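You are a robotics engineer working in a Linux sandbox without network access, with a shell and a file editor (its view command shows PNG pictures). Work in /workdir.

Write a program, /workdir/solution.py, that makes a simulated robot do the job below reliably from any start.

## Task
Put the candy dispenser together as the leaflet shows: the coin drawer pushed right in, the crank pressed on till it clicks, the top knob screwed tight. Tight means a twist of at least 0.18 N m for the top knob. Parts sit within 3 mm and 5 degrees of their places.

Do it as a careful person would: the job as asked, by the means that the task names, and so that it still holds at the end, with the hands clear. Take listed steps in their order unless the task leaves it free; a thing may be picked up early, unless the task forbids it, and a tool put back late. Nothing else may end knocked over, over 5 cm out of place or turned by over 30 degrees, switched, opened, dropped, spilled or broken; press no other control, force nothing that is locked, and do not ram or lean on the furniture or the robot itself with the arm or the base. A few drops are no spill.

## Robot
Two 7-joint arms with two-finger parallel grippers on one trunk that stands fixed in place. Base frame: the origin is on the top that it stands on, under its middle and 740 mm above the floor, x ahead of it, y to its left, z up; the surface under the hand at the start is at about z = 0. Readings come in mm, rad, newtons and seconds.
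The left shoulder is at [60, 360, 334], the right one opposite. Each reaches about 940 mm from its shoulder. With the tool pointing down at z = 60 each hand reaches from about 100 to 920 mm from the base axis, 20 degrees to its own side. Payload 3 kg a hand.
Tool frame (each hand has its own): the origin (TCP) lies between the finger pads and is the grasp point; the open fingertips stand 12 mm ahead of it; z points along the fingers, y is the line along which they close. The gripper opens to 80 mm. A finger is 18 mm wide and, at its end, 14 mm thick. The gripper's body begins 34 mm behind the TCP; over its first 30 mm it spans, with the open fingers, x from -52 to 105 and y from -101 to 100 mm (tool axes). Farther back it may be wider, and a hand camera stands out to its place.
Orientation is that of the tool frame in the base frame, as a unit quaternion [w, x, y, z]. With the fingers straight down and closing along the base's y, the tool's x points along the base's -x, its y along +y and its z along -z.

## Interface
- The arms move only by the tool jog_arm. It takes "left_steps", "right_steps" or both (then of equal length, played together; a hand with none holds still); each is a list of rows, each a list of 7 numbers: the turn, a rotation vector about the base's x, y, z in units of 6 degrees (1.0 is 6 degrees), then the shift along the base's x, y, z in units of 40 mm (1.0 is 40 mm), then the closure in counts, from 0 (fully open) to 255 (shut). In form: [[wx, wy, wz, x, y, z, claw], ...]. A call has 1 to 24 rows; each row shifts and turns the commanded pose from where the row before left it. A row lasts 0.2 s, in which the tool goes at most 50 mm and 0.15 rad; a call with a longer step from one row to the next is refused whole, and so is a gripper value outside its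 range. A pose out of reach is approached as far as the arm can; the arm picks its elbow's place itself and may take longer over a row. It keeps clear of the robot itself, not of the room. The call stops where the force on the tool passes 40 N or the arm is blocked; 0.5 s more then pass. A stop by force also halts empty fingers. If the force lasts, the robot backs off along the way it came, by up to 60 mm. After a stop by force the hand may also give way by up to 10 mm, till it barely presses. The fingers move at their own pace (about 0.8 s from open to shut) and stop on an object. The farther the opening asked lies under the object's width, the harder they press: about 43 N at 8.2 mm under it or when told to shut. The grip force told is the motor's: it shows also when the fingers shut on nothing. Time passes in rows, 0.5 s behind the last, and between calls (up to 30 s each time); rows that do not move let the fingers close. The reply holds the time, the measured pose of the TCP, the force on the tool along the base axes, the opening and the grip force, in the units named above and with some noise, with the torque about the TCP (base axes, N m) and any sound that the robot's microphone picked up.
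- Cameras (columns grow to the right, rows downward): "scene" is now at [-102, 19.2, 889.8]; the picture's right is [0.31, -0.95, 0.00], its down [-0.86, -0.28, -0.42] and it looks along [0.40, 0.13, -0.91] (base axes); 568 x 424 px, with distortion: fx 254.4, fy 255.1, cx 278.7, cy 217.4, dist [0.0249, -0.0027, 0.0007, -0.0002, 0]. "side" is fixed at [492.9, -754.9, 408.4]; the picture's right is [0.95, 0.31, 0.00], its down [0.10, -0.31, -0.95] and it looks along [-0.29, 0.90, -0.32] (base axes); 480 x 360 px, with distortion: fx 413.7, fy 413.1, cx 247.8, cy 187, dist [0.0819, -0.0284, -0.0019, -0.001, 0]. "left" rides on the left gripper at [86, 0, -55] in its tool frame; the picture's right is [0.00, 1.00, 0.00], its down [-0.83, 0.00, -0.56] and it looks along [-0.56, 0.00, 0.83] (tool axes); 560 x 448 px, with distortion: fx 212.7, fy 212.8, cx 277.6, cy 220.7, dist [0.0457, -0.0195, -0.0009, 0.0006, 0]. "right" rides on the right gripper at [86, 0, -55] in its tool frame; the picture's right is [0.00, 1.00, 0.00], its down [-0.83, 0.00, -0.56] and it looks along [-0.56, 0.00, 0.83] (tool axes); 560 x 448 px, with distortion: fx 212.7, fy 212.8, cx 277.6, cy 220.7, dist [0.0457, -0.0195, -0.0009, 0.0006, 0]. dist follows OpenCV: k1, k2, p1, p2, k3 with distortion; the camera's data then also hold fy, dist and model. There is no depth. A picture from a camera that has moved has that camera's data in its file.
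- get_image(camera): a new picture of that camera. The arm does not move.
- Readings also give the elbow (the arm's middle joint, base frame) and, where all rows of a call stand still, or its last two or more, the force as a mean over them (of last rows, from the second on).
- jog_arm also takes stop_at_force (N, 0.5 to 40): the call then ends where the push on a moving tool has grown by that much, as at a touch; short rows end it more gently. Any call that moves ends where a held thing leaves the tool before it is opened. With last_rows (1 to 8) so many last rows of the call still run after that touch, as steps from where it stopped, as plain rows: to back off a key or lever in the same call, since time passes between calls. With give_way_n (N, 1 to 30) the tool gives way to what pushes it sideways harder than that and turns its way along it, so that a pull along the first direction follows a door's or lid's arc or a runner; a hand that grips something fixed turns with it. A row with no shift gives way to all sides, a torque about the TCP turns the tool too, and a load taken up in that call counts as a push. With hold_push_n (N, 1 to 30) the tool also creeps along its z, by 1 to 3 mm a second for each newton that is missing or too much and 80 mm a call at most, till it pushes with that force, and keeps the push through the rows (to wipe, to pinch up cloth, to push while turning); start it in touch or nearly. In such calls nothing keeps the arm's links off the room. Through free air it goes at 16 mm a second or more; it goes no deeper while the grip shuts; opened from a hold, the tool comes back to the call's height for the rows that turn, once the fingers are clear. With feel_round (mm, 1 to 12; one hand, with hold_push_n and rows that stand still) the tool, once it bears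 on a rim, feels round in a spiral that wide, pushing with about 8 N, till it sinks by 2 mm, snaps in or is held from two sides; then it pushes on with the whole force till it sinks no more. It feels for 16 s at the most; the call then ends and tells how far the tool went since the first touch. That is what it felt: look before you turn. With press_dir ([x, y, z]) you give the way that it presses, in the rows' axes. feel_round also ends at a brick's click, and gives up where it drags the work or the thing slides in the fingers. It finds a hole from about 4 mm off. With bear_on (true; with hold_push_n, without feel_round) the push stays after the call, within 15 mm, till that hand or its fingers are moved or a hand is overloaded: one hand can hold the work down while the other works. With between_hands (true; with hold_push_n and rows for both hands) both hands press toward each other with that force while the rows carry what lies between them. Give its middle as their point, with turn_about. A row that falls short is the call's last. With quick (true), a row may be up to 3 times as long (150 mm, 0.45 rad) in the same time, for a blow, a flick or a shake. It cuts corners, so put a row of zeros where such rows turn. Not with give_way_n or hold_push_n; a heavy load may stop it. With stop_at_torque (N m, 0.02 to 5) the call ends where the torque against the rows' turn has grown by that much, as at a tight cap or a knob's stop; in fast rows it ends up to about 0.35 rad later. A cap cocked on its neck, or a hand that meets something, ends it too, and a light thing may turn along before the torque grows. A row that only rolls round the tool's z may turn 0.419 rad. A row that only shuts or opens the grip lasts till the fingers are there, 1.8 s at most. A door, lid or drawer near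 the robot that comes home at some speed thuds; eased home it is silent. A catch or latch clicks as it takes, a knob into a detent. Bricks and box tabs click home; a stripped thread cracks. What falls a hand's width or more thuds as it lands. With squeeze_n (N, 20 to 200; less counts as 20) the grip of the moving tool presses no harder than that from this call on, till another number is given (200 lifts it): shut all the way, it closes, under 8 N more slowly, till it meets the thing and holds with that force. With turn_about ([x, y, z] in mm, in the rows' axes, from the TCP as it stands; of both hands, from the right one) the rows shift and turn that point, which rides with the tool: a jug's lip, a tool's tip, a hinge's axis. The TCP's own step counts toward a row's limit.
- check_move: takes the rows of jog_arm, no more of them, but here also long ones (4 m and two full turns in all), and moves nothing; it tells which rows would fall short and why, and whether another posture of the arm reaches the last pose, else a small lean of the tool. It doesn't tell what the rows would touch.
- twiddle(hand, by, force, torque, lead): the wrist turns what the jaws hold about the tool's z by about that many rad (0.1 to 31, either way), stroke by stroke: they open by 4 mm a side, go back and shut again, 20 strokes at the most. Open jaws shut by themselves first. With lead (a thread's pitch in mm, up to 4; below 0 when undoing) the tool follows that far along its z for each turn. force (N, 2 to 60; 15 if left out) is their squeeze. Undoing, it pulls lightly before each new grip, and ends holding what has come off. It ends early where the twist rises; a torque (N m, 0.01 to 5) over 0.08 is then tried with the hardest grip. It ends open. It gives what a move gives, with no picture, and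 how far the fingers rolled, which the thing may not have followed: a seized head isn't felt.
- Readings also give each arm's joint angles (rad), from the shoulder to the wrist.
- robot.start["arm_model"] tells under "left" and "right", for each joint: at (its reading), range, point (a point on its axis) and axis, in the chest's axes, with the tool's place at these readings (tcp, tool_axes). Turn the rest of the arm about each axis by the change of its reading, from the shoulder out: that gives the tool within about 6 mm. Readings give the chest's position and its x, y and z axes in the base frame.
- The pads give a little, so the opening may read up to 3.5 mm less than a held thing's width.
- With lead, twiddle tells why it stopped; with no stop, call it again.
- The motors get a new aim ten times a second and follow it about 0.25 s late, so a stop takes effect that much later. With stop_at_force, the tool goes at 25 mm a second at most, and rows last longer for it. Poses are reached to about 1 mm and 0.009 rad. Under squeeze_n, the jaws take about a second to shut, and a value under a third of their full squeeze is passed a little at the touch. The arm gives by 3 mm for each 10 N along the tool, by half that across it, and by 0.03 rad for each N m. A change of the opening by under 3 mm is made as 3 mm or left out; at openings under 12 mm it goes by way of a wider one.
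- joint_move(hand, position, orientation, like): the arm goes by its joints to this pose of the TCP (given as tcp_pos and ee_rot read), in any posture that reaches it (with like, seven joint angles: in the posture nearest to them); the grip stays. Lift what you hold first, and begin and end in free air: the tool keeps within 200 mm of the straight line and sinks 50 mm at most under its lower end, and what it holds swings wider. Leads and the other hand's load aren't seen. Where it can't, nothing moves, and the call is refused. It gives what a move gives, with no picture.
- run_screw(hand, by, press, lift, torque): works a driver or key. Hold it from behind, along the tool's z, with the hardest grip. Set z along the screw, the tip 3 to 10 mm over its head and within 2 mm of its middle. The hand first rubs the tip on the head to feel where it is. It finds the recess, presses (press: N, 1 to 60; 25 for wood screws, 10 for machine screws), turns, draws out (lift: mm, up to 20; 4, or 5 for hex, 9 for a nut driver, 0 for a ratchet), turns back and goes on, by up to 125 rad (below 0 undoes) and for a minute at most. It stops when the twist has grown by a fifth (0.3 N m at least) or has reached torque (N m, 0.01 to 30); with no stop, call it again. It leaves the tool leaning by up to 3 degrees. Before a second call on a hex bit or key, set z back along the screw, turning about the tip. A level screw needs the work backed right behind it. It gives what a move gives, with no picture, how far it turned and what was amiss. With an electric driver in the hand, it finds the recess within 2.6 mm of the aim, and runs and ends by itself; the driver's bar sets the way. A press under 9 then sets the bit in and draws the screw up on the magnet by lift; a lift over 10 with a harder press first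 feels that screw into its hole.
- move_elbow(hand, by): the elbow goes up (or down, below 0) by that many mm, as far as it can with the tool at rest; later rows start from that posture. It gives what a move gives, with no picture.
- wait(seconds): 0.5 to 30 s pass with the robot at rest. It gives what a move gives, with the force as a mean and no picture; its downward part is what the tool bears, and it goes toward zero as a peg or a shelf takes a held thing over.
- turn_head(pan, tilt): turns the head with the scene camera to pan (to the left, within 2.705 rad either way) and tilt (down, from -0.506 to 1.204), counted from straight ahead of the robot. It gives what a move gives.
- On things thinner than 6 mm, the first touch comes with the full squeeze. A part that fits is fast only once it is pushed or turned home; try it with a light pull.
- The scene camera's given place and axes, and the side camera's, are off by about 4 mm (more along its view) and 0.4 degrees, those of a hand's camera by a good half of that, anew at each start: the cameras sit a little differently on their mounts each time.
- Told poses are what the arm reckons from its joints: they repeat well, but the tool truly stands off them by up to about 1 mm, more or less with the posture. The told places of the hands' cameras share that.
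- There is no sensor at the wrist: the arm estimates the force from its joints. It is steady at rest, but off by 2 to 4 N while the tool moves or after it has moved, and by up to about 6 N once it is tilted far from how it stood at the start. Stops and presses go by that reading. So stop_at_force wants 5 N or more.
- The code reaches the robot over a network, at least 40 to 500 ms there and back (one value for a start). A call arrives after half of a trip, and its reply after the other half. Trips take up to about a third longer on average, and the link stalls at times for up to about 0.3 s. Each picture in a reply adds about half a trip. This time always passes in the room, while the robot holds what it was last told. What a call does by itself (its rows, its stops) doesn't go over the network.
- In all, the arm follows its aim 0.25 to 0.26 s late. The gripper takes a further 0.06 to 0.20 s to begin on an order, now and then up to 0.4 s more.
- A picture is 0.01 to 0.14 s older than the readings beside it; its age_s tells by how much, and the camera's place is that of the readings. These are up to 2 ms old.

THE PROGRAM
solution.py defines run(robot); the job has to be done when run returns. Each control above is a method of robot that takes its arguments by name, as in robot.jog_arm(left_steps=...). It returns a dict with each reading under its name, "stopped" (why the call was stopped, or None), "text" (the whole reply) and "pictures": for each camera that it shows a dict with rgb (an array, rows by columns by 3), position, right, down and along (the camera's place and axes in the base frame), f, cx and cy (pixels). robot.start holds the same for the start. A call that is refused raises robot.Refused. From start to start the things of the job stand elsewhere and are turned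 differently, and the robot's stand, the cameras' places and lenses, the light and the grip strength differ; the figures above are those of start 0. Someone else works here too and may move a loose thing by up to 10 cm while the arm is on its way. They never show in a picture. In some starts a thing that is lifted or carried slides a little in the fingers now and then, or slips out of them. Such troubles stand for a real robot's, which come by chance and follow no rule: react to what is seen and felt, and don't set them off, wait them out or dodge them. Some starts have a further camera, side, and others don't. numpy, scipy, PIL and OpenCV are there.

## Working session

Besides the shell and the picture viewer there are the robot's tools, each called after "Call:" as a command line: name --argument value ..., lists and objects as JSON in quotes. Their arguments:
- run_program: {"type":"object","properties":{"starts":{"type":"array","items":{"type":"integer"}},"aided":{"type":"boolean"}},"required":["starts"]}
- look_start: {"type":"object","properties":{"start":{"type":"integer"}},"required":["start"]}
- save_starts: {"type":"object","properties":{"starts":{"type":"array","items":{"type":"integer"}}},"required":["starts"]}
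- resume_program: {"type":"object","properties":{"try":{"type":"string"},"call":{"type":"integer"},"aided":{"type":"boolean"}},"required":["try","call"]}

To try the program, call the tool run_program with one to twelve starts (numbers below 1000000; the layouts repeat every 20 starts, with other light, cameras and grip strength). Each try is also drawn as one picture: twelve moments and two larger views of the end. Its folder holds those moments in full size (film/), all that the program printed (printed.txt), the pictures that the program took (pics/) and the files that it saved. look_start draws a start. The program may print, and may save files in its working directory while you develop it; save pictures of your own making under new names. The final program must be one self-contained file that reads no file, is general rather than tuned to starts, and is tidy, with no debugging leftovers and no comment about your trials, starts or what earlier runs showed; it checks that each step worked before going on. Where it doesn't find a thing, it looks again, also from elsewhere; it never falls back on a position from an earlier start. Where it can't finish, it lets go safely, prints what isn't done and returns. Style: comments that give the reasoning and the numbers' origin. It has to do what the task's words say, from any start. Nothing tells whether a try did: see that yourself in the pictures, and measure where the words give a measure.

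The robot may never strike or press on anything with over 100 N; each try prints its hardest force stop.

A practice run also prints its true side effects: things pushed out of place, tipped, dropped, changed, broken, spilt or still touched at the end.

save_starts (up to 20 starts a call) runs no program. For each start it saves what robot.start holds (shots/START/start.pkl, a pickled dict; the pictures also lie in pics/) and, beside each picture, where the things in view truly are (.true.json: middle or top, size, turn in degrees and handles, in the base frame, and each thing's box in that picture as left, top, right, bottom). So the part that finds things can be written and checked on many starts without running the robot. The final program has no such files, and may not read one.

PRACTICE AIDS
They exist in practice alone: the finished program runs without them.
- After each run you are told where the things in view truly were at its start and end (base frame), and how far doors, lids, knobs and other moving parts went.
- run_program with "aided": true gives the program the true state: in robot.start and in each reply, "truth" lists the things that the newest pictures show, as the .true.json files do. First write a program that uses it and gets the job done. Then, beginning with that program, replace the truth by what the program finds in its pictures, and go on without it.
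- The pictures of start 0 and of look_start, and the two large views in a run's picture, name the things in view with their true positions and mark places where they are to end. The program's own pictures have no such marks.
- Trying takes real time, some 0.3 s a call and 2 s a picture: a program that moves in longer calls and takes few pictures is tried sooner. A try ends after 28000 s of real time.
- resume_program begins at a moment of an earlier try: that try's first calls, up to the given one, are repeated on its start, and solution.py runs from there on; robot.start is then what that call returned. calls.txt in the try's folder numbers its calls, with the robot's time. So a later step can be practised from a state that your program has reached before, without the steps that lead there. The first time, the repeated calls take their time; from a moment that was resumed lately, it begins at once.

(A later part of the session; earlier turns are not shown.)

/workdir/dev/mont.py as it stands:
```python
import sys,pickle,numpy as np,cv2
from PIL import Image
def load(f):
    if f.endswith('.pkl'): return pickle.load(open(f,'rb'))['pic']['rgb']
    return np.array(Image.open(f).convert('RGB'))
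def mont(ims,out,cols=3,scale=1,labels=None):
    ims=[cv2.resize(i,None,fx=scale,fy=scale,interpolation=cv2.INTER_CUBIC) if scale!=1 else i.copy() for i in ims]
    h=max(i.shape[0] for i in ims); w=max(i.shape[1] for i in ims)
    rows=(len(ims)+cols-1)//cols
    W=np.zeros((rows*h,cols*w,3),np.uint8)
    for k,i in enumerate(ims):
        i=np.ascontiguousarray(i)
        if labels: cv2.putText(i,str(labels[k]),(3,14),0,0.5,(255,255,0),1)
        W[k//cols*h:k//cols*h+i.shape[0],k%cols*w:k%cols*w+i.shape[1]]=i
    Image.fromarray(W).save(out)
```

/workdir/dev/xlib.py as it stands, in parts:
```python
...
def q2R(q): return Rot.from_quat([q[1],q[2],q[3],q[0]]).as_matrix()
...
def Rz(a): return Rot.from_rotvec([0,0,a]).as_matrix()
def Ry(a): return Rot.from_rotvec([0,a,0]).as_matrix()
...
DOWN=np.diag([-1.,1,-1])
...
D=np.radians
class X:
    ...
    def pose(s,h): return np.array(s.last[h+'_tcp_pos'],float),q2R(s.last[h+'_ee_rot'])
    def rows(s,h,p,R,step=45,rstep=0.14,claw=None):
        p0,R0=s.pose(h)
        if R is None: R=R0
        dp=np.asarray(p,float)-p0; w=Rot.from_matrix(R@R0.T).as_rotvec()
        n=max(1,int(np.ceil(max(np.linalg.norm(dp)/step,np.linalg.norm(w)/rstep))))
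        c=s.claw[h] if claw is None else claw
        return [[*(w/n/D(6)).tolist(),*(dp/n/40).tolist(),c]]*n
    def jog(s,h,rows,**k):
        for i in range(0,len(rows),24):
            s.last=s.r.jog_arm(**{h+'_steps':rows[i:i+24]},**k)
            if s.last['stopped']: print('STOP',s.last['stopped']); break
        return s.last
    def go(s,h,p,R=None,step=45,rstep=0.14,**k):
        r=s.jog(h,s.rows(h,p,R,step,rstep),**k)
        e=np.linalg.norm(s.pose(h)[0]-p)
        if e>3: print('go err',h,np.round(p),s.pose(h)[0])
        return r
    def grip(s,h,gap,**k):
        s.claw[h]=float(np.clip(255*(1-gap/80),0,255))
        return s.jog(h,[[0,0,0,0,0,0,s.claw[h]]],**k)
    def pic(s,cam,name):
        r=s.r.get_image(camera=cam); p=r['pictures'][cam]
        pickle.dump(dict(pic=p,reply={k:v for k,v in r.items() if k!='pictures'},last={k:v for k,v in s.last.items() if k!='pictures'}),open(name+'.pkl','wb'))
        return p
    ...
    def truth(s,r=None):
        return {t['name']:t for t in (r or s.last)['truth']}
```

```bash
cd /workdir; cat > dev/geo.py <<'EOF'
import numpy as np, cv2, pickle
def K_of(p): return np.array([[p['f'],0,p['cx']],[0,p['fy'],p['cy']],[0,0,1]])
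def Rc(p):
    M=np.array([p['right'],p['down'],p['along']],float); u,s,v=np.linalg.svd(M); return u@v
def proj(p,P):
    P=np.asarray(P,float); c=(P-p['position'])@Rc(p).T
    x=c[...,0]/c[...,2]; y=c[...,1]/c[...,2]; k1,k2,p1,p2,k3=p['dist']; r=x*x+y*y
    g=1+k1*r+k2*r*r+k3*r**3
    return np.stack([p['f']*(x*g+2*p1*x*y+p2*(r+2*x*x))+p['cx'],p['fy']*(y*g+p1*(r+2*y*y)+2*p2*x*y)+p['cy']],-1)
def ray(p,uv):
    n=cv2.undistortPoints(np.asarray(uv,float).reshape(-1,1,2),K_of(p),np.asarray(p['dist'],float)).reshape(-1,2)
    d=np.c_[n,np.ones(len(n))]@Rc(p); return d/np.linalg.norm(d,axis=1,keepdims=True)
def ortho(p,o,a,b,ar,br,s,grid=None):
    "plane o + a*u + b*v; u right, v up"
    u=np.arange(ar[0],ar[1],s); v=np.arange(br[1],br[0],-s)
    P=np.asarray(o,float)+u[None,:,None]*np.asarray(a,float)+v[:,None,None]*np.asarray(b,float)
    m=proj(p,P).astype(np.float32)
    im=cv2.remap(p['rgb'],m[...,0],m[...,1],cv2.INTER_CUBIC)
    if grid:
        ov=im.copy()
        for g in np.arange(np.ceil(ar[0]/grid)*grid,ar[1],grid):
            X=int(round((g-ar[0])/s)); cv2.line(ov,(X,0),(X,im.shape[0]),(0,255,255),1)
        for g in np.arange(np.ceil(br[0]/grid)*grid,br[1],grid):
            Y=int(round((br[1]-g)/s)); cv2.line(ov,(0,Y),(im.shape[1],Y),(0,255,255),1)
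        im=cv2.addWeighted(im,0.72,ov,0.28,0)
        for g in np.arange(np.ceil(ar[0]/grid/2)*grid*2,ar[1],grid*2): cv2.putText(im,'%g'%g,(int((g-ar[0])/s)-8,im.shape[0]-4),0,0.35,(255,255,0),1)
        for g in np.arange(np.ceil(br[0]/grid/2)*grid*2,br[1],grid*2): cv2.putText(im,'%g'%g,(0,int((br[1]-g)/s)+4),0,0.35,(255,255,0),1)
    return im
def L(f): return pickle.load(open(f if f.endswith('.pkl') else f+'.pkl','rb'))
EOF
python3 -c "
import sys; sys.path.insert(0,'dev')
from mont import *; from geo import *
d='runs/005_start4/'
a=ortho(L(d+'hand_1')['pic'],[350,200,400],[-1,0,0],[0,0,1],(-130,130),(-30,260),0.5,10)
b=ortho(L(d+'hand_3')['pic'],[350,200,400],[-1,0,0],[0,0,1],(-130,130),(-30,260),0.5,10)
c=ortho(L(d+'hand_5')['pic'],[350,200,400],[-1,0,0],[0,0,1],(-130,130),(-30,260),0.5,10)
mont([a,b,c],'pics/m1.png',3)
"
```

```text
(no output)
```

View /workdir/pics/m1.png

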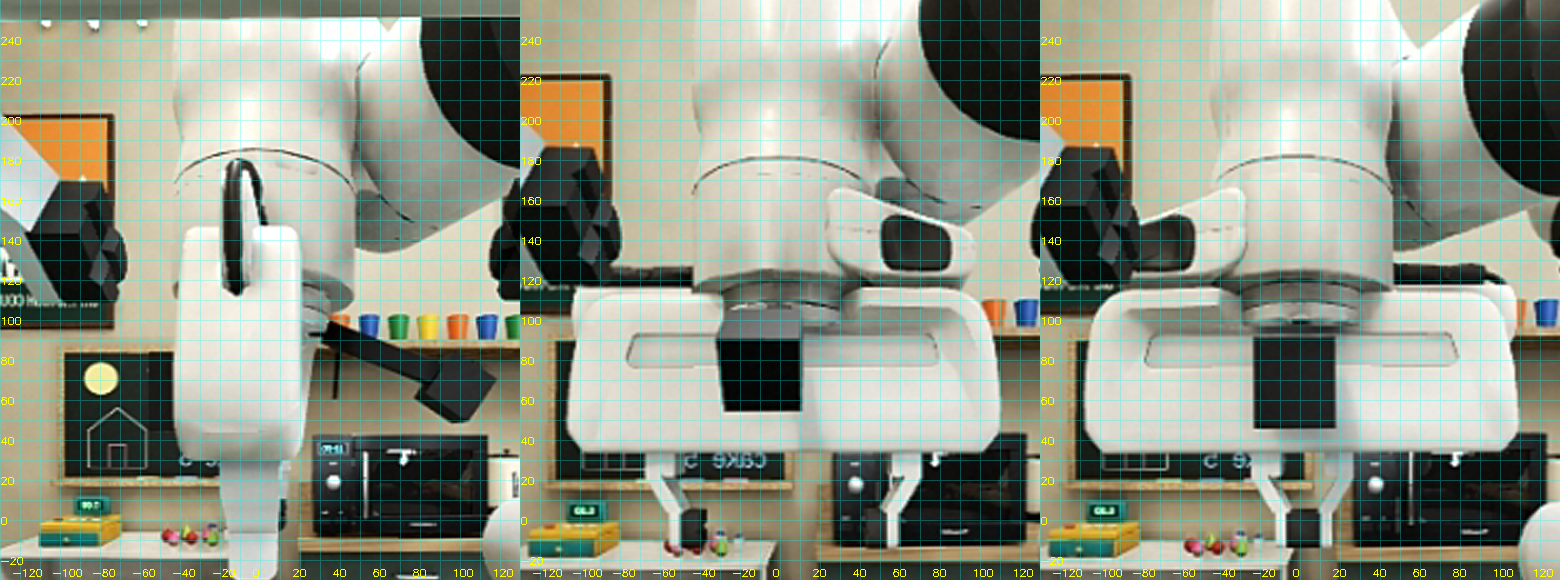

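```bash
cd /workdir; cat > dev/kin.py <<'EOF'
import numpy as np
from scipy.spatial.transform import Rotation as Rot
class Kin:
    def __init__(s,start,hand):
        m=start['arm_model'][hand]; C=np.array(start['chest axes'],float).T; o=np.array(start['chest position'],float)
        s.q0=np.array(m['at']); s.lo,s.hi=np.array(m['range']).T
        s.pt=np.array(m['point'])@C.T+o; a=np.array(m['axis'])@C.T; s.ax=a/np.linalg.norm(a,axis=1,keepdims=True)
        s.tcp=C@m['tcp']+o; s.R0=Rot.from_matrix(C@np.array(m['tool_axes']).T).as_matrix()
        s.K=np.array([[[0,-z,y],[z,0,-x],[-y,x,0]] for x,y,z in s.ax]); s.K2=s.K@s.K
    def fk(s,q):
        q=np.atleast_2d(q); d=q-s.q0; n=len(q)
        R=np.broadcast_to(np.eye(3),(n,3,3)); t=np.zeros((n,3)); P=np.empty((n,7,3)); A=np.empty((n,7,3))
        for j in range(7):
            P[:,j]=R@s.pt[j]+t; A[:,j]=R@s.ax[j]
            R=R@(np.eye(3)+np.sin(d[:,j,None,None])*s.K[j]+(1-np.cos(d[:,j,None,None]))*s.K2[j])
            t=P[:,j]-R@s.pt[j]
        return R@s.tcp+t,R@s.R0,P,A
    def ik(s,p,R,q,iters=40,margin=0.0):
        q=np.array(np.atleast_2d(q),float)
        for _ in range(iters):
            pc,Rc,P,A=s.fk(q)
            e=np.concatenate([(p-pc)/300,Rot.from_matrix(R@Rc.transpose(0,2,1)).as_rotvec()],1)
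            err=np.linalg.norm(e,axis=1)
            if err.max()<1e-4: break
            J=np.concatenate([np.cross(A,pc[:,None]-P)/300,A],2).transpose(0,2,1)
            e=e*np.minimum(1,0.5/np.maximum(err,1e-9))[:,None]
            dq=(J.transpose(0,2,1)@np.linalg.solve(J@J.transpose(0,2,1)+1e-3*np.eye(6),e[...,None]))[...,0]
            q=np.clip(q+dq,s.lo+margin,s.hi-margin)
        return q,err
EOF
python3 -c "
import sys,glob; sys.path.insert(0,'dev')
from kin import *; from geo import *; from xlib import *
np.set_printoptions(precision=2,suppress=True,linewidth=200)
st=pickle.load(open('shots/2/start.pkl','rb'))
for f in sorted(glob.glob('runs/004_start2/*.pkl'))[::2]:
    d=L(f); r=d['reply']
    h='left' if f.split('/')[-1].split('_')[0] in('dome','globe','drawer','top','wheel') else 'right'
    k=Kin(st,h); p,R,P,A=k.fk(r[h+'_joint angles'])
    Rt=q2R(r[h+'_ee_rot']); pic=d['pic']
    print(f[-12:],p[0]-r[h+'_tcp_pos'],np.degrees(Rot.from_matrix(R[0]@Rt.T).magnitude()).round(2),np.array(r[h+'_joint angles']),P[0,3]-r[h+'_elbow'],(pic['position']-r[h+'_tcp_pos'])@Rt, np.degrees(Rot.from_matrix(Rc(pic)@Rt).as_rotvec()))
"

```

```text
Traceback (most recent call last):
  File "<string>", line 9, in <module>
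    k=Kin(st,h); p,R,P,A=k.fk(r[h+'_joint angles'])
                              ~^^^^^^^^^^^^^^^^^^^
KeyError: 'right_joint angles'
```

```bash
cd /workdir; python3 -c "
import sys,glob; sys.path.insert(0,'dev')
from kin import *; from geo import *; from xlib import *
np.set_printoptions(precision=2,suppress=True,linewidth=200)
st=pickle.load(open('shots/2/start.pkl','rb'))
print(L('runs/004_start2/top_0')['reply'].keys())
for f in sorted(glob.glob('runs/004_start2/*.pkl'))[::2]:
    d=L(f); r=d['last']
    h='left' if f.split('/')[-1].split('_')[0] in('dome','globe','drawer','top','wheel') else 'right'
    k=Kin(st,h); p,R,P,A=k.fk(r[h+'_joint angles'])
    Rt=q2R(r[h+'_ee_rot']); pic=d['pic']
    print(f[-12:],p[0]-r[h+'_tcp_pos'],np.degrees(Rot.from_matrix(R[0]@Rt.T).magnitude()).round(2),np.array(r[h+'_joint angles']),P[0,3]-r[h+'_elbow'],(pic['position']-r[h+'_tcp_pos'])@Rt, np.degrees(Rot.from_matrix(Rc(pic)@Rt).as_rotvec()))
print(d['reply']['text'])
"

```

```text
dict_keys(['stopped', 'text', 'taken', 'truth'])
/crank_0.pkl [-0.72 -0.29 -0.34] 0.09 [ 0.48  0.36 -0.07  2.42  0.3   0.94  0.15] [-0.24  0.35 -0.2 ] [ 84.74  -0.15 -54.47] [ 26.78  26.85 -87.07]
/crank_2.pkl [-0.64 -0.54 -0.25] 0.07 [ 0.57  0.05 -0.03  2.86 -0.08  0.3  -0.25] [-0.45 -0.29 -0.16] [ 85.24  -0.55 -54.49] [ 26.8   26.8  -87.16]
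2/dome_0.pkl [-0.18  0.25 -0.54] 0.07 [-0.21  0.53 -0.12  2.05 -0.14  1.14 -0.23] [0.57 0.41 0.26] [ 86.44  -0.25 -53.61] [ 26.77  26.81 -87.22]
drawer_0.pkl [-0.07  0.25  0.16] 0.06 [-0.67  0.3  -0.41  2.54  0.47  0.94  0.07] [-0.59  0.33 -0.2 ] [ 86.11   1.12 -54.94] [ 26.85  26.84 -87.14]
drawer_2.pkl [-0.09 -0.52 -0.1 ] 0.21 [-0.22 -0.13 -0.87  3.03 -0.46  0.23 -0.12] [ 0.6  -0.19 -0.03] [ 86.71   0.15 -54.89] [ 26.64  26.67 -87.06]
/front_1.pkl [ 0.07 -0.64 -0.13] 0.17 [-0.15  0.35  1.22  2.67  0.51  0.1  -1.5 ] [0.04 0.11 0.12] [ 86.36  -0.97 -54.84] [ 26.81  26.7  -87.23]
gasket_0.pkl [-0.14 -0.    0.17] 0.07 [ 1.29  0.26  0.03  2.31 -0.17  1.15 -0.14] [-0.24 -0.82  0.04] [ 84.69  -0.65 -55.13] [ 26.56  26.44 -87.19]
/globe_0.pkl [-0.18 -0.01 -0.64] 0.12 [-0.08  0.38  0.19  2.05  0.    1.31  0.12] [ 0.38  0.55 -0.19] [ 87.01  -0.07 -54.05] [ 26.78  26.92 -87.08]
/guard_0.pkl [0.37 0.18 0.24] 0.05 [ 1.45  0.12  0.1   2.87 -0.02  0.74  0.01] [ 0.19 -0.08 -0.28] [ 85.72  -0.83 -54.39] [ 26.86  26.76 -87.06]
2/knob_0.pkl [-0.17  0.38  0.15] 0.09 [ 0.93  0.54 -0.04  2.04  0.26  1.13  0.18] [ 0.01 -0.03 -0.02] [ 84.82  -0.33 -55.25] [ 26.75  26.87 -87.14]
2/ring_0.pkl [ 0.66 -0.82  0.22] 0.09 [ 1.04  0.7  -0.18  1.77  0.01  1.27 -0.18] [-0.28 -0.39  0.45] [ 85.01  -0.91 -54.94] [ 26.74  26.78 -87.07]
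t2/top_0.pkl [-0.14 -0.1  -0.06] 0.08 [ 0.58 -0.3   0.38  2.43  0.04  1.59 -0.15] [0.15 0.21 0.27] [ 86.11  -0.97 -54.45] [ 26.84  26.9  -87.09]
/wheel_0.pkl [ 0.49 -0.52 -0.07] 0.12 [0.15 0.07 0.08 2.92 0.18 0.75 0.06] [-0.36 -0.11  0.03] [ 86.61  -0.25 -54.01] [ 26.88  26.87 -87.11]
taken
```

```bash
cd /workdir; python3 -c "
import sys,glob,time; sys.path.insert(0,'dev')
from kin import *; from geo import *; from xlib import *
np.set_printoptions(precision=2,suppress=True,linewidth=200)
st=pickle.load(open('shots/6/start.pkl','rb'))
k=Kin(st,'right'); rng=np.random.default_rng(0)
t0=time.time()
for pos in ([330,-70,60],[200,-70,60],[420,-70,60],[330,70,60]):
  print('pos',pos)
  for tilt in (-25,0,30,45,60,75,90):
    row=[]
    for az in range(-180,180,30):
        # fingers lean toward azimuth az; tilt>0 camera up
        R=Rz(D(az)+np.pi)@Ry(D(tilt))@DOWN if tilt>=0 else Rz(D(az))@Ry(D(tilt))@DOWN
        q0=rng.uniform(k.lo,k.hi,(40,7)); q0[:,1]=rng.uniform(-0.5,1.5,40);q0[:,3]=rng.uniform(1.2,2.8,40); q0[:,0]=rng.uniform(-1,2.5,40); q0[:,2]=rng.uniform(-1.5,1.5,40)
        q,e=k.ik(np.array(pos,float),R,q0,60,0.1)
        p,_,P,A=k.fk(q)
        ok=(e<1e-3)&(P[:,3,2]>250)
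        m=np.minimum(q-k.lo,k.hi-q).min(1)
        row.append('%5.2f'%m[ok].max() if ok.any() else '  -  ')
    print('%4d'%tilt,' '.join(row))
print('az  ',' '.join('%5d'%a for a in range(-180,180,30)),time.time()-t0)
"

```

```text
pos [330, -70, 60]
 -25  0.61  0.62  0.68  0.48  0.50  0.43  0.45  0.48  0.47  0.49  0.42  0.54
   0  0.44  0.46  0.45  0.46  0.46  0.46  0.46  0.44  0.38  0.45  0.46  0.45
  30  0.69  0.73  0.73  0.69  0.59  0.44  0.46  0.37  0.41  0.46  0.43  0.56
  45  0.84  0.92  0.92  0.86  0.69  0.48  0.42  0.25  0.17  0.51  0.45  0.66
  60  0.98  1.05  1.05  1.00  0.81  0.54  0.42  0.19   -    0.51  0.50  0.77
  75  0.95  0.87  0.87  0.94  0.93  0.63  0.39  0.29  0.30  0.40  0.59  0.87
  90  0.79  0.68  0.68  0.77  0.90  0.74  0.46  0.30  0.32  0.43  0.69  0.92
pos [200, -70, 60]
 -25  0.37  0.41  0.45  0.44  0.40  0.28  0.26  0.33  0.21  0.31  0.42  0.26
   0  0.23  0.24  0.24  0.24  0.24  0.24  0.24  0.21  0.24  0.24  0.24  0.21
  30  0.41  0.43  0.47  0.50  0.44  0.31  0.21  0.23  0.16  0.27  0.28  0.27
  45  0.52  0.65  0.69  0.67  0.55  0.39  0.24  0.15   -    0.20  0.23  0.33
  60  0.65  0.79  0.86  0.81  0.72  0.51  0.26  0.14   -    0.13  0.22  0.43
  75  0.80  0.96  1.01  0.99  0.85  0.63  0.34  0.16   -    0.15  0.28  0.55
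  90  0.91  0.87  0.82  0.85  0.93  0.75  0.46  0.24  0.14  0.21  0.39  0.68
pos [420, -70, 60]
 -25  0.81  0.88  0.83  0.49  0.54  0.55  0.57  0.55  0.64  0.57  0.64  0.76
   0  0.64  0.64  0.65  0.65  0.64  0.65  0.65  0.62  0.62  0.64  0.64  0.62
  30  0.92  0.95  0.94  0.88  0.75  0.60  0.63  0.57  0.61  0.57  0.66  0.81
  45  1.06  1.07  1.09  1.02  0.83  0.62  0.61  0.21  0.39  0.57  0.70  0.91
  60  0.97  0.88  0.91  1.01  0.93  0.65  0.59   -    0.28  0.57  0.76  1.02
  75  0.79  0.68  0.71  0.85  1.00  0.71  0.55  0.26  0.44  0.58  0.84  0.94
  90  0.59  0.44  0.49  0.66  0.84  0.80  0.57  0.43  0.48  0.64  0.93  0.78
pos [330, 70, 60]
 -25  0.91  0.99  0.84  0.53  0.44  0.75  0.68  0.64  0.71  0.70  0.73  0.83
   0  0.76  0.75  0.76  0.75  0.78  0.77  0.77  0.73  0.75  0.47  0.61  0.75
  30  0.99  1.08  1.11  1.08  0.96  0.84  0.71  0.74  0.65  0.73  0.72  0.85
  45  1.09  0.99  0.96  1.00  1.08  0.89  0.70  0.57  0.22  0.66  0.71  0.91
  60  0.95  0.81  0.76  0.83  0.96  0.96  0.70  0.46   -    0.57  0.73  1.00
  75  0.78  0.59  0.48  0.61  0.81  0.99  0.74  0.56   -    0.64  0.77  0.97
  90  0.60  0.28   -    0.35  0.63  0.84  0.81  0.62  0.35  0.65  0.85  0.82
az    -180  -150  -120   -90   -60   -30     0    30    60    90   120   150 6.579200029373169
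```

```bash
cd /workdir; python3 -c "
import sys,glob,time; sys.path.insert(0,'dev')
from geo import *; from mont import *
ims=[]
for i in [6,1,4,7,9,13,15,17]:
    st=pickle.load(open(f'shots/{i}/start.pkl','rb'))
    ims.append(ortho(st['pictures']['scene'],[0,0,0],[0,-1,0],[1,0,0],(-900,900),(-200,900),4,100))
mont(ims,'pics/m1.png',4,1,[6,1,4,7,9,13,15,17])
"

```

```text
(no output)
```

View /workdir/pics/m1.png

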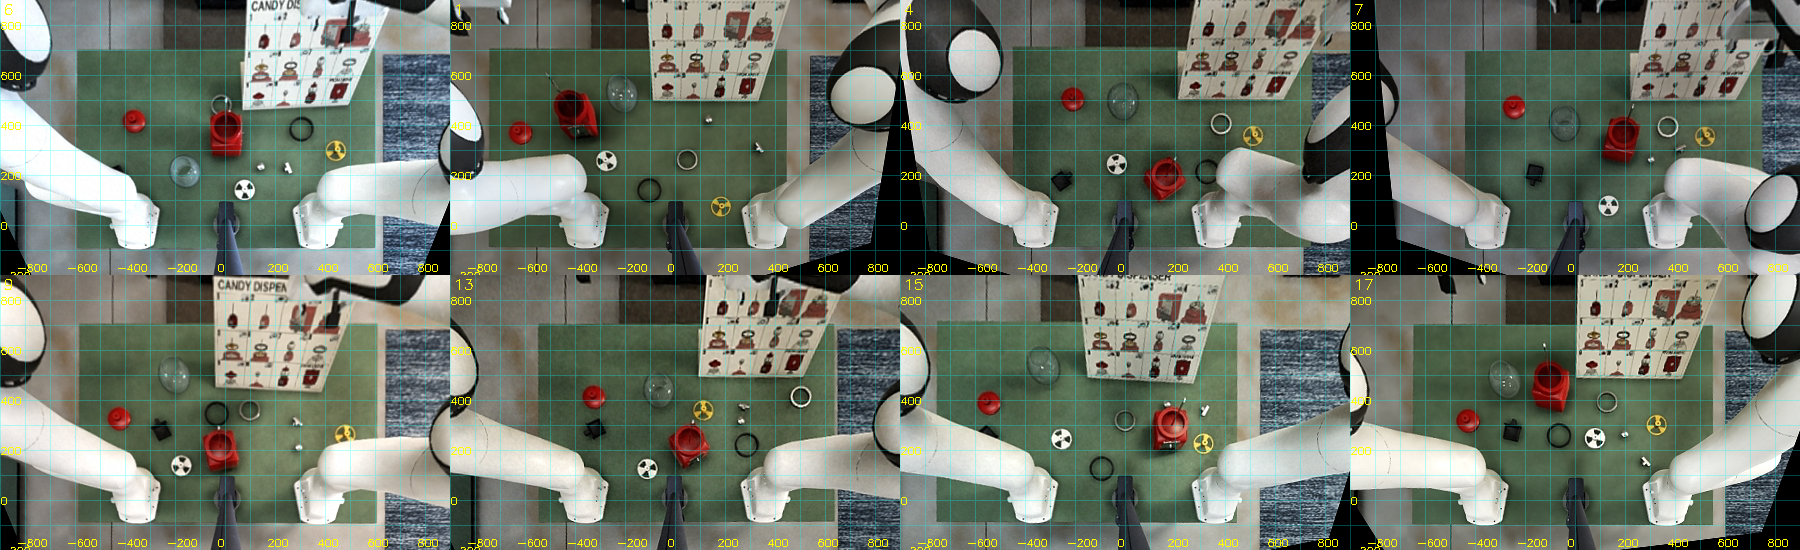

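```bash
cd /workdir; cat > dev/e4.py <<'EOF'
def run(robot):
    x=X(robot); T=x.truth(robot.start)
    x.go('right',[400,-350,450],DOWN)
    x.go('left',[560,480,300],DOWN)
    r=robot.check_move(left_steps=[[0,0,0,0,0,-5,0],[0,-12,0,0,0,0,0],[0,0,0,20,0,0,0]]); print(r)
    for tilt in [0,-15,-25,-35,20,30,40,50,60,70,80]:
        R=Ry(D(tilt))@DOWN
        t=D(tilt)
        zs=max(12*np.cos(t)+9*abs(np.sin(t)), 52*np.sin(t)-34*np.cos(t), -105*np.sin(t)-34*np.cos(t), 75*np.sin(t)-110*np.cos(t))+10
        c=np.array([530,500,0.]) if tilt>=0 else np.array([640,500,0.])
        x.go('left',c+[0,0,100],R)
        x.go('left',c+[0,0,zs],R,step=20)
        r=x.jog('left',x.rows('left',c+[0,0,-5],R,step=3),stop_at_force=8)
        print('tilt',tilt,r['left_tcp_pos'],r['left_wrist_force'],r['left_moment'],r['left_joint angles'])
        x.go('left',c+[0,0,100],R)
    x.go('left',[500,450,350],DOWN)
    h='left'
    for i in range(3):
        p=x.pic(h,'s%d'%i); print(p['position'],p['along'],x.last['left_tcp_pos'],x.last['left_ee_rot']); x.last=robot.wait(seconds=0.5)
    b=np.array(T['candy dispenser base']['centre'],float); f=D(T['candy dispenser base']['yaw']-90); n=np.array([np.cos(f),np.sin(f),0])
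    rod=b-2.5*n
    k=Kin(robot.start,h)
    x.go(h,[rod[0],rod[1],340],DOWN); x.pic(h,'rod0')
    x.go(h,[rod[0],rod[1],250],DOWN,step=15); x.pic(h,'rod1')
    x.last=robot.wait(seconds=1); print('before',x.last['left_wrist_force'])
    r=x.grip(h,0); print(r['left_finger_gap'],r['left_grip_force'],r['left_wrist_force']); x.pic(h,'rod2')
    x.go(h,[rod[0],rod[1],262],DOWN,step=3)
    x.last=robot.wait(seconds=1); print('lifted',x.last['left_wrist_force'],x.last['left_tcp_pos'],x.last['left_moment'])
    x.pic(h,'rod3'); print(x.truth(robot.get_image(camera='side'))['candy dispenser base'])
    x.go(h,[rod[0],rod[1],262],Rz(D(45))@DOWN)
    print(x.truth(robot.get_image(camera='side'))['candy dispenser base'])
    x.go(h,[rod[0],rod[1],262],DOWN)
    x.go(h,[rod[0],rod[1],250],DOWN,step=3)
    x.last=robot.wait(seconds=1); print('down',x.last['left_wrist_force'])
    x.grip(h,80)
    x.go(h,[rod[0],rod[1],340],DOWN)
    x.last=robot.wait(seconds=1); print('free',x.last['left_wrist_force'])
    print(x.truth(robot.get_image(camera='side'))['candy dispenser base'])
    # wheel drop with the right hand
    x.go('left',[400,400,400],DOWN)
    h='right'; w=np.array(T['dispensing wheel']['centre'],float)
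    R=Rz(D(45))@DOWN
    x.go(h,[w[0]+60,w[1]-100,330],R);x.go(h,[w[0],w[1],150],R); x.pic(h,'w0'); x.go(h,[w[0],w[1],24],R,step=15); x.pic(h,'w1')
    r=x.grip(h,0); print(r['right_finger_gap'],r['right_grip_force'])
    x.go(h,[w[0],w[1],320],R); x.pic(h,'w2')
    print(x.truth(robot.get_image(camera='side')))
EOF
cat dev/xlib.py dev/kin.py dev/e4.py > solution.py
```

```text
(no output)
```

Call:
run_program --starts '[6]' --aided true

```text
start 6: the program ran to its end; ended at 111 s after 84 calls; force stops 0; side effects: gum wheel is still touched; picture: runs/006_start6/film.png
truly, at the start (base frame, mm): candy dispenser base middle [330.0, -2.0, 134.0], turned 1.0 degrees; dispensing wheel middle [141.0, -73.0, 11.0], turned 64.0 degrees; guard plate middle [298.0, -438.0, 9.0], turned 171.0 degrees; globe gasket middle [384.0, -301.0, 5.0], turned -19.0 degrees; dispenser globe middle [199.0, 156.0, 53.0], turned 155.0 degrees; top ring middle [476.0, 19.0, 6.0], turned 19.0 degrees; dispenser dome middle [418.0, 368.0, 14.0], turned -49.0 degrees; coin drawer middle [198.0, 449.0, 11.0], turned -158.0 degrees; dispenser crank middle [226.0, -242.0, 9.0], turned 22.0 degrees; top knob middle [230.0, -135.0, 13.0], turned -139.0 degrees; leaflet middle [566.0, -272.0, 133.0], turned -88.0 degrees
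truly, at the end (base frame, mm): candy dispenser base middle [330.0, -2.0, 134.0], turned 0.0 degrees; dispensing wheel middle [141.0, -74.0, 307.0], turned 66.0 degrees; guard plate middle [298.0, -438.0, 9.0], turned 171.0 degrees; globe gasket middle [384.0, -301.0, 5.0], turned -19.0 degrees; dispenser globe middle [199.0, 156.0, 53.0], turned 155.0 degrees; top ring middle [476.0, 19.0, 6.0], turned 19.0 degrees; dispenser dome middle [418.0, 368.0, 14.0], turned -49.0 degrees; coin drawer middle [198.0, 449.0, 11.0], turned -158.0 degrees; dispenser crank middle [226.0, -242.0, 9.0], turned 22.0 degrees; top knob middle [230.0, -135.0, 13.0], turned -139.0 degrees
0.131, 2.213, -0.262]
[415.3 449.5 405.1] [ 0.5614 -0.0023 -0.8276] [500.2, 449.1, 350.2] [0.0, -0.001, 1.0, -0.003]
[415.4 449.6 405.5] [ 0.5598 -0.0027 -0.8286] [500.1, 449.1, 350.4] [-0.002, 0.0, 1.0, -0.002]
[415.4 449.6 405.5] [ 0.5599 -0.0027 -0.8285] [500.1, 449.1, 350.5] [-0.002, 0.0, 1.0, -0.002]
before [0.1, -0.2, -1.8]
5.8 35.1 [0.1, -0.3, -1.4]
lifted [0.9, 0.2, -14.9] [329.6, 0.1, 261.5] [-0.02, -0.01, -0.11]
{'name': 'candy dispenser base', 'centre': [330.0, -3.0, 146.0], 'size': [112.0, 117.0, 268.0], 'yaw': 1.0, 'tilt': 0, 'foot_top_z': [11.0, 280.0]}
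{'name': 'candy dispenser base', 'centre': [332.0, -1.0, 147.0], 'size': [112.0, 117.0, 268.0], 'yaw': 45.0, 'tilt': 0, 'foot_top_z': [13.0, 281.0]}
down [-0.3, -0.9, -14.4]
free [0.4, -0.5, -0.7]
{'name': 'candy dispenser base', 'centre': [330.0, -2.0, 134.0], 'size': [112.0, 117.0, 268.0], 'yaw': 0.0, 'tilt': 0, 'foot_top_z': [0.0, 268.0]}
19.8 34.5
{'candy dispenser base': {'name': 'candy dispenser base', 'centre': [330.0, -2.0, 134.0], 'size': [112.0, 117.0, 268.0], 'yaw': 0.0, 'tilt': 0, 'foot_top_z': [0.0, 268.0]}, 'dispensing wheel': {'name': 'dispensing wheel', 'centre': [141.0, -74.0, 307.0], 'size': [79.0, 79.0, 22.0], 'yaw': 66.0, 'tilt': 0, 'foot_top_z': [296.0, 319.0]}, 'guard plate': {'name': 'guard plate', 'centre': [298.0, -438.0, 9.0], 'size': [79.0, 79.0, 18.0], 'yaw': 171.0, 'tilt': 0, 'foot_top_z': [0.0, 18.0]}, 'globe gasket': {'name': 'globe gasket', 'centre': [384.0, -301.0, 5.0], 'size': [96.0, 96.0, 10.0], 'yaw': -19.0, 'tilt': 0, 'foot_top_z': [0.0, 10.0]}, 'dispenser globe': {'name': 'dispenser globe', 'centre': [199.0, 156.0, 53.0], 'size': [121.0, 121.0, 105.0], 'yaw': 155.0, 'tilt': 0, 'foot_top_z': [0.0, 105.0]}, 'top ring': {'name': 'top ring', 'centre': [476.0, 19.0, 6.0], 'size': [82.0, 82.0, 11.0], 'yaw': 19.0, 'tilt': 0, 'foot_top_z': [0.0, 11.0]}, 'dispenser dome': {'name': 'dispenser dome', 'centre': [418.0, 368.0, 14.0], 'size': [91.0, 91.0, 28.0], 'yaw': -49.0, 'tilt': 0, 'foot_top_z': [0.0, 28.0]}, 'coin drawer': {'name': 'coin drawer', 'centre': [198.0, 449.0, 11.0], 'size': [68.0, 81.0, 22.0], 'yaw': -158.0, 'tilt': 0, 'foot_top_z': [0.0, 22.0]}, 'dispenser crank': {'name': 'dispenser crank', 'centre': [226.0, -242.0, 9.0], 'size': [46.0, 18.0, 28.0], 'yaw': 22.0, 'tilt': 101, 'foot_top_z': [-3.0, 20.0]}, 'top knob': {'name': 'top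 knob', 'centre': [230.0, -135.0, 13.0], 'size': [28.0, 28.0, 25.0], 'yaw': -139.0, 'tilt': 0, 'foot_top_z': [0.0, 25.0]}}
```

```bash
cd /workdir; head -14 runs/006_start6/printed.txt | cut -c1-1200; python3 -c "
import sys; sys.path.insert(0,'dev')
from mont import *
d='runs/006_start6/'
f='rod0 rod1 rod2 w0 w1 w2'.split()
mont([load(d+i+'.pkl')[::-1,::-1][40:400,100:460] for i in f],'pics/m1.png',3,1.4,f)
"
```

```text
{'stopped': None, 'text': 'left hand would fall short: row 3 (row 3: the arm is stretched; short by 409.0 mm and 0.0 rad; no clear posture reaches the last pose from here)', 'left hand would fall short': 'row 3 (row 3: the arm is stretched; short by 409.0 mm and 0.0 rad; no clear posture reaches the last pose from here)', 'truth': [{'name': 'candy dispenser base', 'centre': [330.0, -2.0, 134.0], 'size': [112.0, 117.0, 268.0], 'yaw': 1.0, 'tilt': 0, 'foot_top_z': [0.0, 268.0]}, {'name': 'dispensing wheel', 'centre': [141.0, -73.0, 11.0], 'size': [79.0, 79.0, 22.0], 'yaw': 64.0, 'tilt': 0, 'foot_top_z': [0.0, 22.0]}, {'name': 'guard plate', 'centre': [298.0, -438.0, 9.0], 'size': [79.0, 79.0, 18.0], 'yaw': 171.0, 'tilt': 0, 'foot_top_z': [0.0, 18.0]}, {'name': 'globe gasket', 'centre': [384.0, -301.0, 5.0], 'size': [96.0, 96.0, 10.0], 'yaw': -19.0, 'tilt': 0, 'foot_top_z': [0.0, 10.0]}, {'name': 'dispenser globe', 'centre': [199.0, 156.0, 53.0], 'size': [121.0, 121.0, 105.0], 'yaw': 155.0, 'tilt': 0, 'foot_top_z': [0.0, 105.0]}, {'name': 'top ring', 'centre': [476.0, 19.0, 6.0], 'size': [82.0, 82.0, 11.0], 'yaw': 19.0, 'tilt': 0, 'foot_top_z': [0.0, 11.0]}, {'name': 'dispenser dome',
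STOP stopped in row 6 (left hand): the force on the tool changed by as much as was asked; the commanded pose now lies on the row's line, as far along as the tool got
tilt 0 [530.4, 500.2, 12.4] [0.3, 0.7, -0.6] [-0.05, 0.0, 0.0] [-0.182, 0.51, -0.082, 2.375, 0.157, 0.26, -0.407]
STOP stopped in row 6 (left hand): the force on the tool changed by as much as was asked; the commanded pose now lies on the row's line, as far along as the tool got
tilt -15 [640.4, 500.0, 14.4] [0.5, -0.4, -1.0] [-0.11, -0.04, 0.04] [-0.272, 0.668, 0.063, 2.145, 0.281, 0.073, -0.506]
STOP stopped in row 6 (left hand): the force on the tool changed by as much as was asked; the commanded pose now lies on the row's line, as far along as the tool got
tilt -25 [640.4, 499.8, 15.0] [-0.6, 1.2, -1.6] [-0.2, -0.25, -0.09] [-0.492, 0.717, 0.293, 2.206, 0.34, -0.19, -0.656]
STOP stopped in row 12 (left hand): the force on the tool changed by as much as was asked; the commanded pose now lies on the row's line, as far along as the tool got
tilt -35 [640.4, 500.3, 15.4] [0.9, -0.4, -0.1] [0.01, -0.11, -0.06] [-0.728, 0.834, 0.503, 2.246, 0.229, -0.45, -0.712]
STOP stopped in row 6 (left hand): the force on the tool changed by as much as was asked; the commanded pose now lies on the row's line, as far along as the tool got
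tilt 20 [529.7, 499.6, 14.9] [1.1, -1.3, -1.0] [0.19, 0.14, 0.08] [-0.093, 0.585, -0.166, 2.138, 0.012, 0.764, -0.255]
STOP stopped in row 5 (left hand): the force on the tool changed by as much as was asked; the commanded pose now lies on the row's line, as far along as the tool got
tilt 30 [529.5, 500.1, 15.3] [0.3, -0.4, -1.6] [0.06, 0.15, 0.2] [-0.084, 0.661, -0.169, 1.99, -0.019, 1.012, -0.225]
STOP stopped in row 6 (left hand): the force on the tool changed by as much as was asked; the commanded pose now lies on the row's line, as far along as the tool got
```

View /workdir/pics/m1.png

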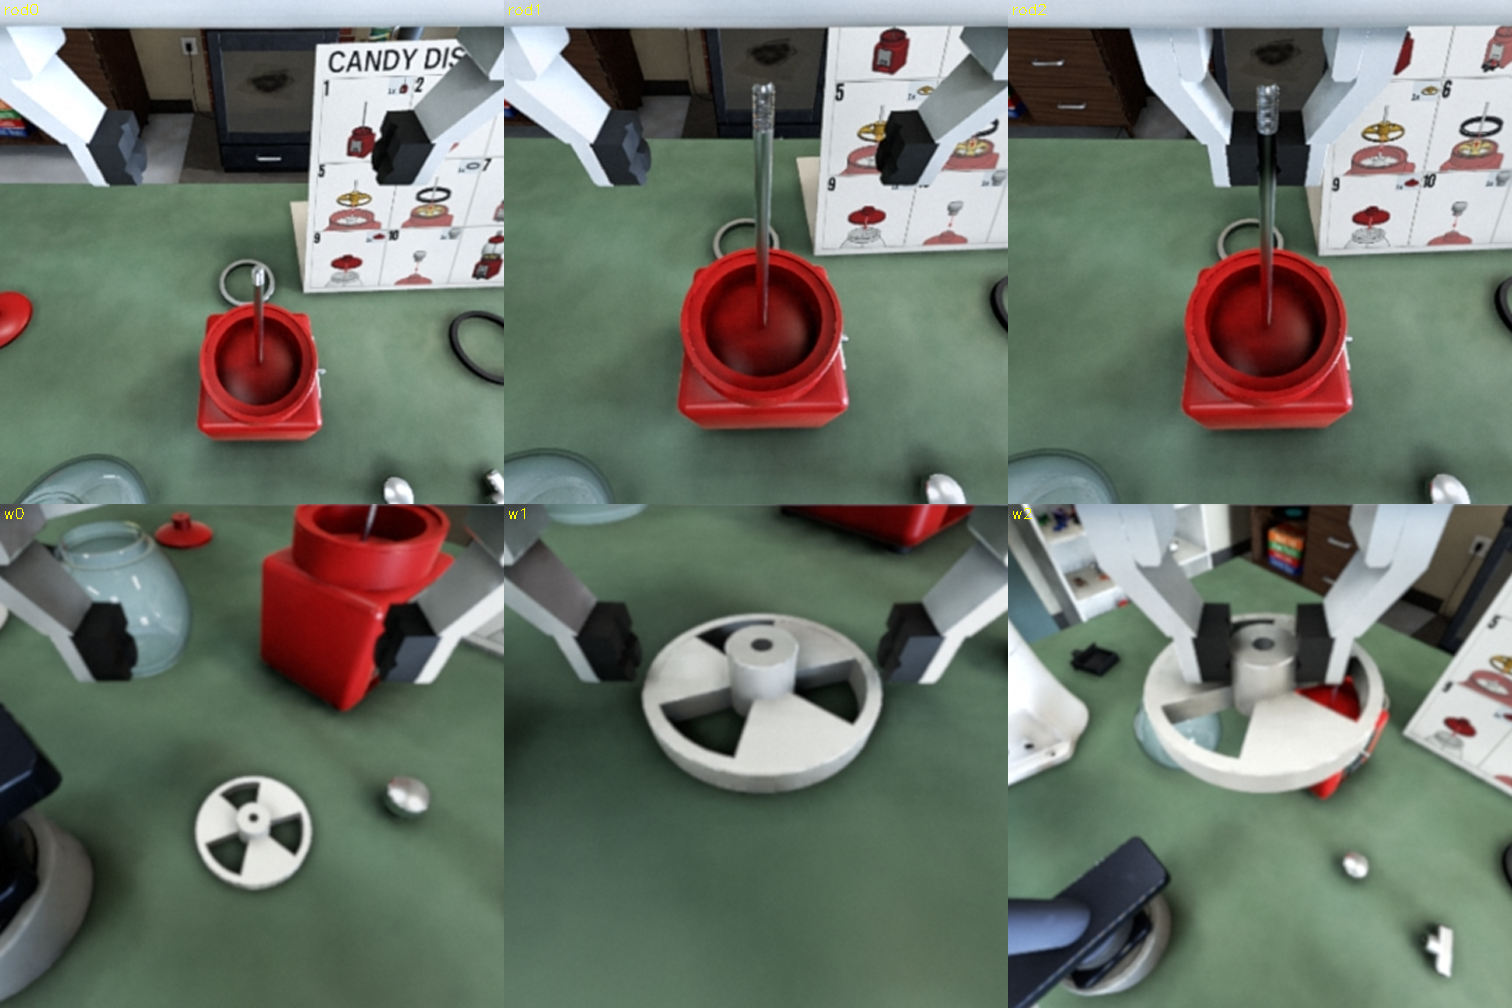

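```bash
cd /workdir; grep -v STOP runs/006_start6/printed.txt | sed -n 2,14p | cut -c1-200
```

```text
tilt 0 [530.4, 500.2, 12.4] [0.3, 0.7, -0.6] [-0.05, 0.0, 0.0] [-0.182, 0.51, -0.082, 2.375, 0.157, 0.26, -0.407]
tilt -15 [640.4, 500.0, 14.4] [0.5, -0.4, -1.0] [-0.11, -0.04, 0.04] [-0.272, 0.668, 0.063, 2.145, 0.281, 0.073, -0.506]
tilt -25 [640.4, 499.8, 15.0] [-0.6, 1.2, -1.6] [-0.2, -0.25, -0.09] [-0.492, 0.717, 0.293, 2.206, 0.34, -0.19, -0.656]
tilt -35 [640.4, 500.3, 15.4] [0.9, -0.4, -0.1] [0.01, -0.11, -0.06] [-0.728, 0.834, 0.503, 2.246, 0.229, -0.45, -0.712]
tilt 20 [529.7, 499.6, 14.9] [1.1, -1.3, -1.0] [0.19, 0.14, 0.08] [-0.093, 0.585, -0.166, 2.138, 0.012, 0.764, -0.255]
tilt 30 [529.5, 500.1, 15.3] [0.3, -0.4, -1.6] [0.06, 0.15, 0.2] [-0.084, 0.661, -0.169, 1.99, -0.019, 1.012, -0.225]
tilt 40 [530.0, 500.4, 15.3] [-0.4, -1.1, -1.0] [0.04, 0.19, 0.14] [-0.079, 0.759, -0.166, 1.826, -0.044, 1.251, -0.215]
tilt 50 [530.8, 499.9, 15.1] [0.5, -0.3, -0.9] [-0.04, 0.17, 0.23] [-0.079, 0.874, -0.162, 1.648, -0.059, 1.482, -0.208]
tilt 60 [530.7, 500.2, 22.6] [-0.2, -0.4, -0.4] [0.05, 0.05, 0.15] [-0.082, 0.986, -0.159, 1.464, -0.077, 1.721, -0.216]
tilt 70 [530.6, 500.1, 33.6] [0.3, -1.3, -1.6] [-0.06, 0.31, 0.13] [-0.082, 1.114, -0.161, 1.262, -0.101, 1.972, -0.232]
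tilt 80 [529.9, 499.7, 43.3] [-0.5, -1.3, -4.0] [0.1, 0.62, 0.29] [-0.084, 1.255, -0.164, 1.044, -0.131, 2.213, -0.262]
[415.3 449.5 405.1] [ 0.5614 -0.0023 -0.8276] [500.2, 449.1, 350.2] [0.0, -0.001, 1.0, -0.003]
[415.4 449.6 405.5] [ 0.5598 -0.0027 -0.8286] [500.1, 449.1, 350.4] [-0.002, 0.0, 1.0, -0.002]
```

```bash
cd /workdir; cat > dev/e5.py <<'EOF'
def run(robot):
    x=X(robot); x.last=robot.wait(seconds=0.5); h='right'; x.claw[h]=255
    R=Rz(D(45))@DOWN
    x.go(h,[330,1.0,305],R)
    r=x.jog(h,x.rows(h,[330,1.0,280],R,step=2),stop_at_force=6); print(r['right_tcp_pos'])
    x.pic(h,'a')
    if r['stopped']:
        r=x.jog(h,[[0,0,0,0,0,0,255]]*3,hold_push_n=6,feel_round=4); print(r['text'])
    p,_=x.pose(h); x.pic(h,'b')
    r=x.jog(h,x.rows(h,[p[0],p[1],245],R,step=2),stop_at_force=6); print(r['right_tcp_pos'],r['right_wrist_force'])
    x.pic(h,'c')
    r=x.grip(h,40); print(r['text'])
    x.last=robot.wait(seconds=1); print(x.last['text'])
    x.pic(h,'d')
    x.go(h,[p[0],p[1],330],R); x.pic(h,'e')
    print(x.truth(robot.get_image(camera='side'))['dispensing wheel'])
EOF
cat dev/xlib.py dev/kin.py dev/e5.py > solution.py; tail -3 runs/006_start6/calls.txt
```

```text
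82 110.5 s jog_arm
83 110.6 s get_image
84 110.8 s get_image
```

Call:
resume_program --try "runs/006_start6" --call 84 --aided true

```text
start 6: the program ran to its end; ended at 126 s after 13 calls; force stops 0; side effects: none; picture: runs/007_start6/film.png
truly, at the start (base frame, mm): candy dispenser base middle [330.0, -2.0, 134.0], turned 1.0 degrees; dispensing wheel middle [141.0, -73.0, 11.0], turned 64.0 degrees; guard plate middle [298.0, -438.0, 9.0], turned 171.0 degrees; globe gasket middle [384.0, -301.0, 5.0], turned -19.0 degrees; dispenser globe middle [199.0, 156.0, 53.0], turned 155.0 degrees; top ring middle [476.0, 19.0, 6.0], turned 19.0 degrees; dispenser dome middle [418.0, 368.0, 14.0], turned -49.0 degrees; coin drawer middle [198.0, 449.0, 11.0], turned -158.0 degrees; dispenser crank middle [226.0, -242.0, 9.0], turned 22.0 degrees; top knob middle [230.0, -135.0, 13.0], turned -139.0 degrees; leaflet middle [566.0, -272.0, 133.0], turned -88.0 degrees
truly, at the end (base frame, mm): candy dispenser base middle [330.0, -2.0, 134.0], turned 0.0 degrees; dispensing wheel middle [330.0, 1.0, 111.0], turned 66.0 degrees; guard plate middle [298.0, -438.0, 9.0], turned 171.0 degrees; globe gasket middle [384.0, -301.0, 5.0], turned -19.0 degrees; dispenser globe middle [199.0, 156.0, 53.0], turned 155.0 degrees; top ring middle [476.0, 19.0, 6.0], turned 19.0 degrees; dispenser dome middle [418.0, 368.0, 14.0], turned -49.0 degrees; coin drawer middle [198.0, 449.0, 11.0], turned -158.0 degrees; dispenser crank middle [226.0, -242.0, 9.0], turned 22.0 degrees; top knob middle [230.0, -135.0, 13.0], turned -139.0 degrees; leaflet middle [566.0, -272.0, 133.0], turned -88.0 degrees
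[329.5, 1.8, 279.9]
[330.3, 1.6, 245.5] [-0.1, -0.9, -0.2]
clock: 122.4
left_tcp_pos: [399.8, 399.6, 399.8]
left_ee_rot: [0.002, 0.0, 1.0, -0.001]
left_wrist_force: [0.9, -0.6, -0.7]
left_mean force: [0.94, -0.61, -0.69]
left_moment: [-0.04, 0.09, -0.06]
left_finger_gap: 80.0
left_grip_force: 0.0
left_joint angles: [0.056, -0.702, -0.14, 2.534, -0.093, 1.302, -0.028]
left_elbow: [-80.8, 379.0, 628.0]
right_tcp_pos: [330.3, 1.6, 245.5]
right_ee_rot: [0.0, -0.38, 0.925, 0.0]
right_wrist_force: [-0.1, -0.9, 0.1]
right_mean force: [-0.08, -0.89, 0.01]
right_moment: [0.07, -0.01, 0.19]
right_finger_gap: 39.7
right_grip_force: 0.0
right_joint angles: [0.639, -0.173, 0.291, 2.501, 0.07, 0.806, 0.098]
right_elbow: [65.0, -327.0, 659.0]
right joints allow a turn about the tool's z of: [2.618, -3.84]
chest position: [-0.1, -0.1, 334.1]
chest axes: [[1.0, 0.0, 0.0], [0.0, 1.0, 0.0], [0.0, 0.0, 1.0]]
head pan, tilt: [0.04, 1.138]
heard: thud
clock: 124.0
left_tcp_pos: [399.8, 399.6, 399.8]
left_ee_rot: [0.002, 0.0, 1.0, -0.001]
left_wrist_force: [0.9, -0.6, -0.7]
left_mean force: [0.95, -0.59, -0.71]
left_moment: [-0.05, 0.1, -0.07]
left_finger_gap: 80.0
left_grip_force: 0.1
left_joint angles: [0.056, -0.702, -0.14, 2.534, -0.093, 1.302, -0.028]
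left_elbow: [-80.8, 379.0, 628.0]
right_tcp_pos: [330.3, 1.6, 245.5]
right_ee_rot: [0.0, -0.38, 0.925, 0.0]
right_wrist_force: [-0.1, -1.0, 0.1]
right_mean force: [-0.08, -0.91, 0.12]
right_moment: [0.08, -0.02, 0.18]
right_finger_gap: 39.7
right_grip_force: 0.1
right_joint angles: [0.639, -0.173, 0.291, 2.501, 0.07, 0.806, 0.098]
right_elbow: [65.0, -327.0, 659.0]
chest position: [-0.1, -0.1, 334.1]
chest axes: [[1.0, 0.0, 0.0], [0.0, 1.0, 0.0], [0.0, 0.0, 1.0]]
head pan, tilt: [0.04, 1.138]
{'name': 'dispensing wheel', 'centre': [330.0, 1.0, 111.0], 'size': [79.0, 79.0, 22.0], 'yaw': 66.0, 'tilt': 0, 'foot_top_z': [100.0, 122.0]}
```

```bash
cd /workdir; python3 -c "
import sys; sys.path.insert(0,'dev')
from mont import *; from geo import *
d='runs/004_start2/'
f=np.radians(20-90); n=np.array([np.cos(f),np.sin(f),0]); t=np.array([-n[1],n[0],0]); b=np.array([218,137,0.])
ims=[ortho(L(d+k)['pic'],b+n*45,t,[0,0,1],(-65,65),(-5,140),0.25,5) for k in ('front_0','front_1','front_2')]
mont(ims,'pics/m1.png',3)
d='runs/006_start6/'
ims=[ortho(L(d+'rod1')['pic'],[330,1,z],[0,-1,0],[1,0,0],(-65,65),(-65,65),0.25,5) for z in (95,125)]
ims.append(ortho(L(d+'rod0')['pic'],[330,1,125],[0,-1,0],[1,0,0],(-65,65),(-65,65),0.25,5))
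mont(ims,'pics/m2.png',3)
"
```

```text
(no output)
```

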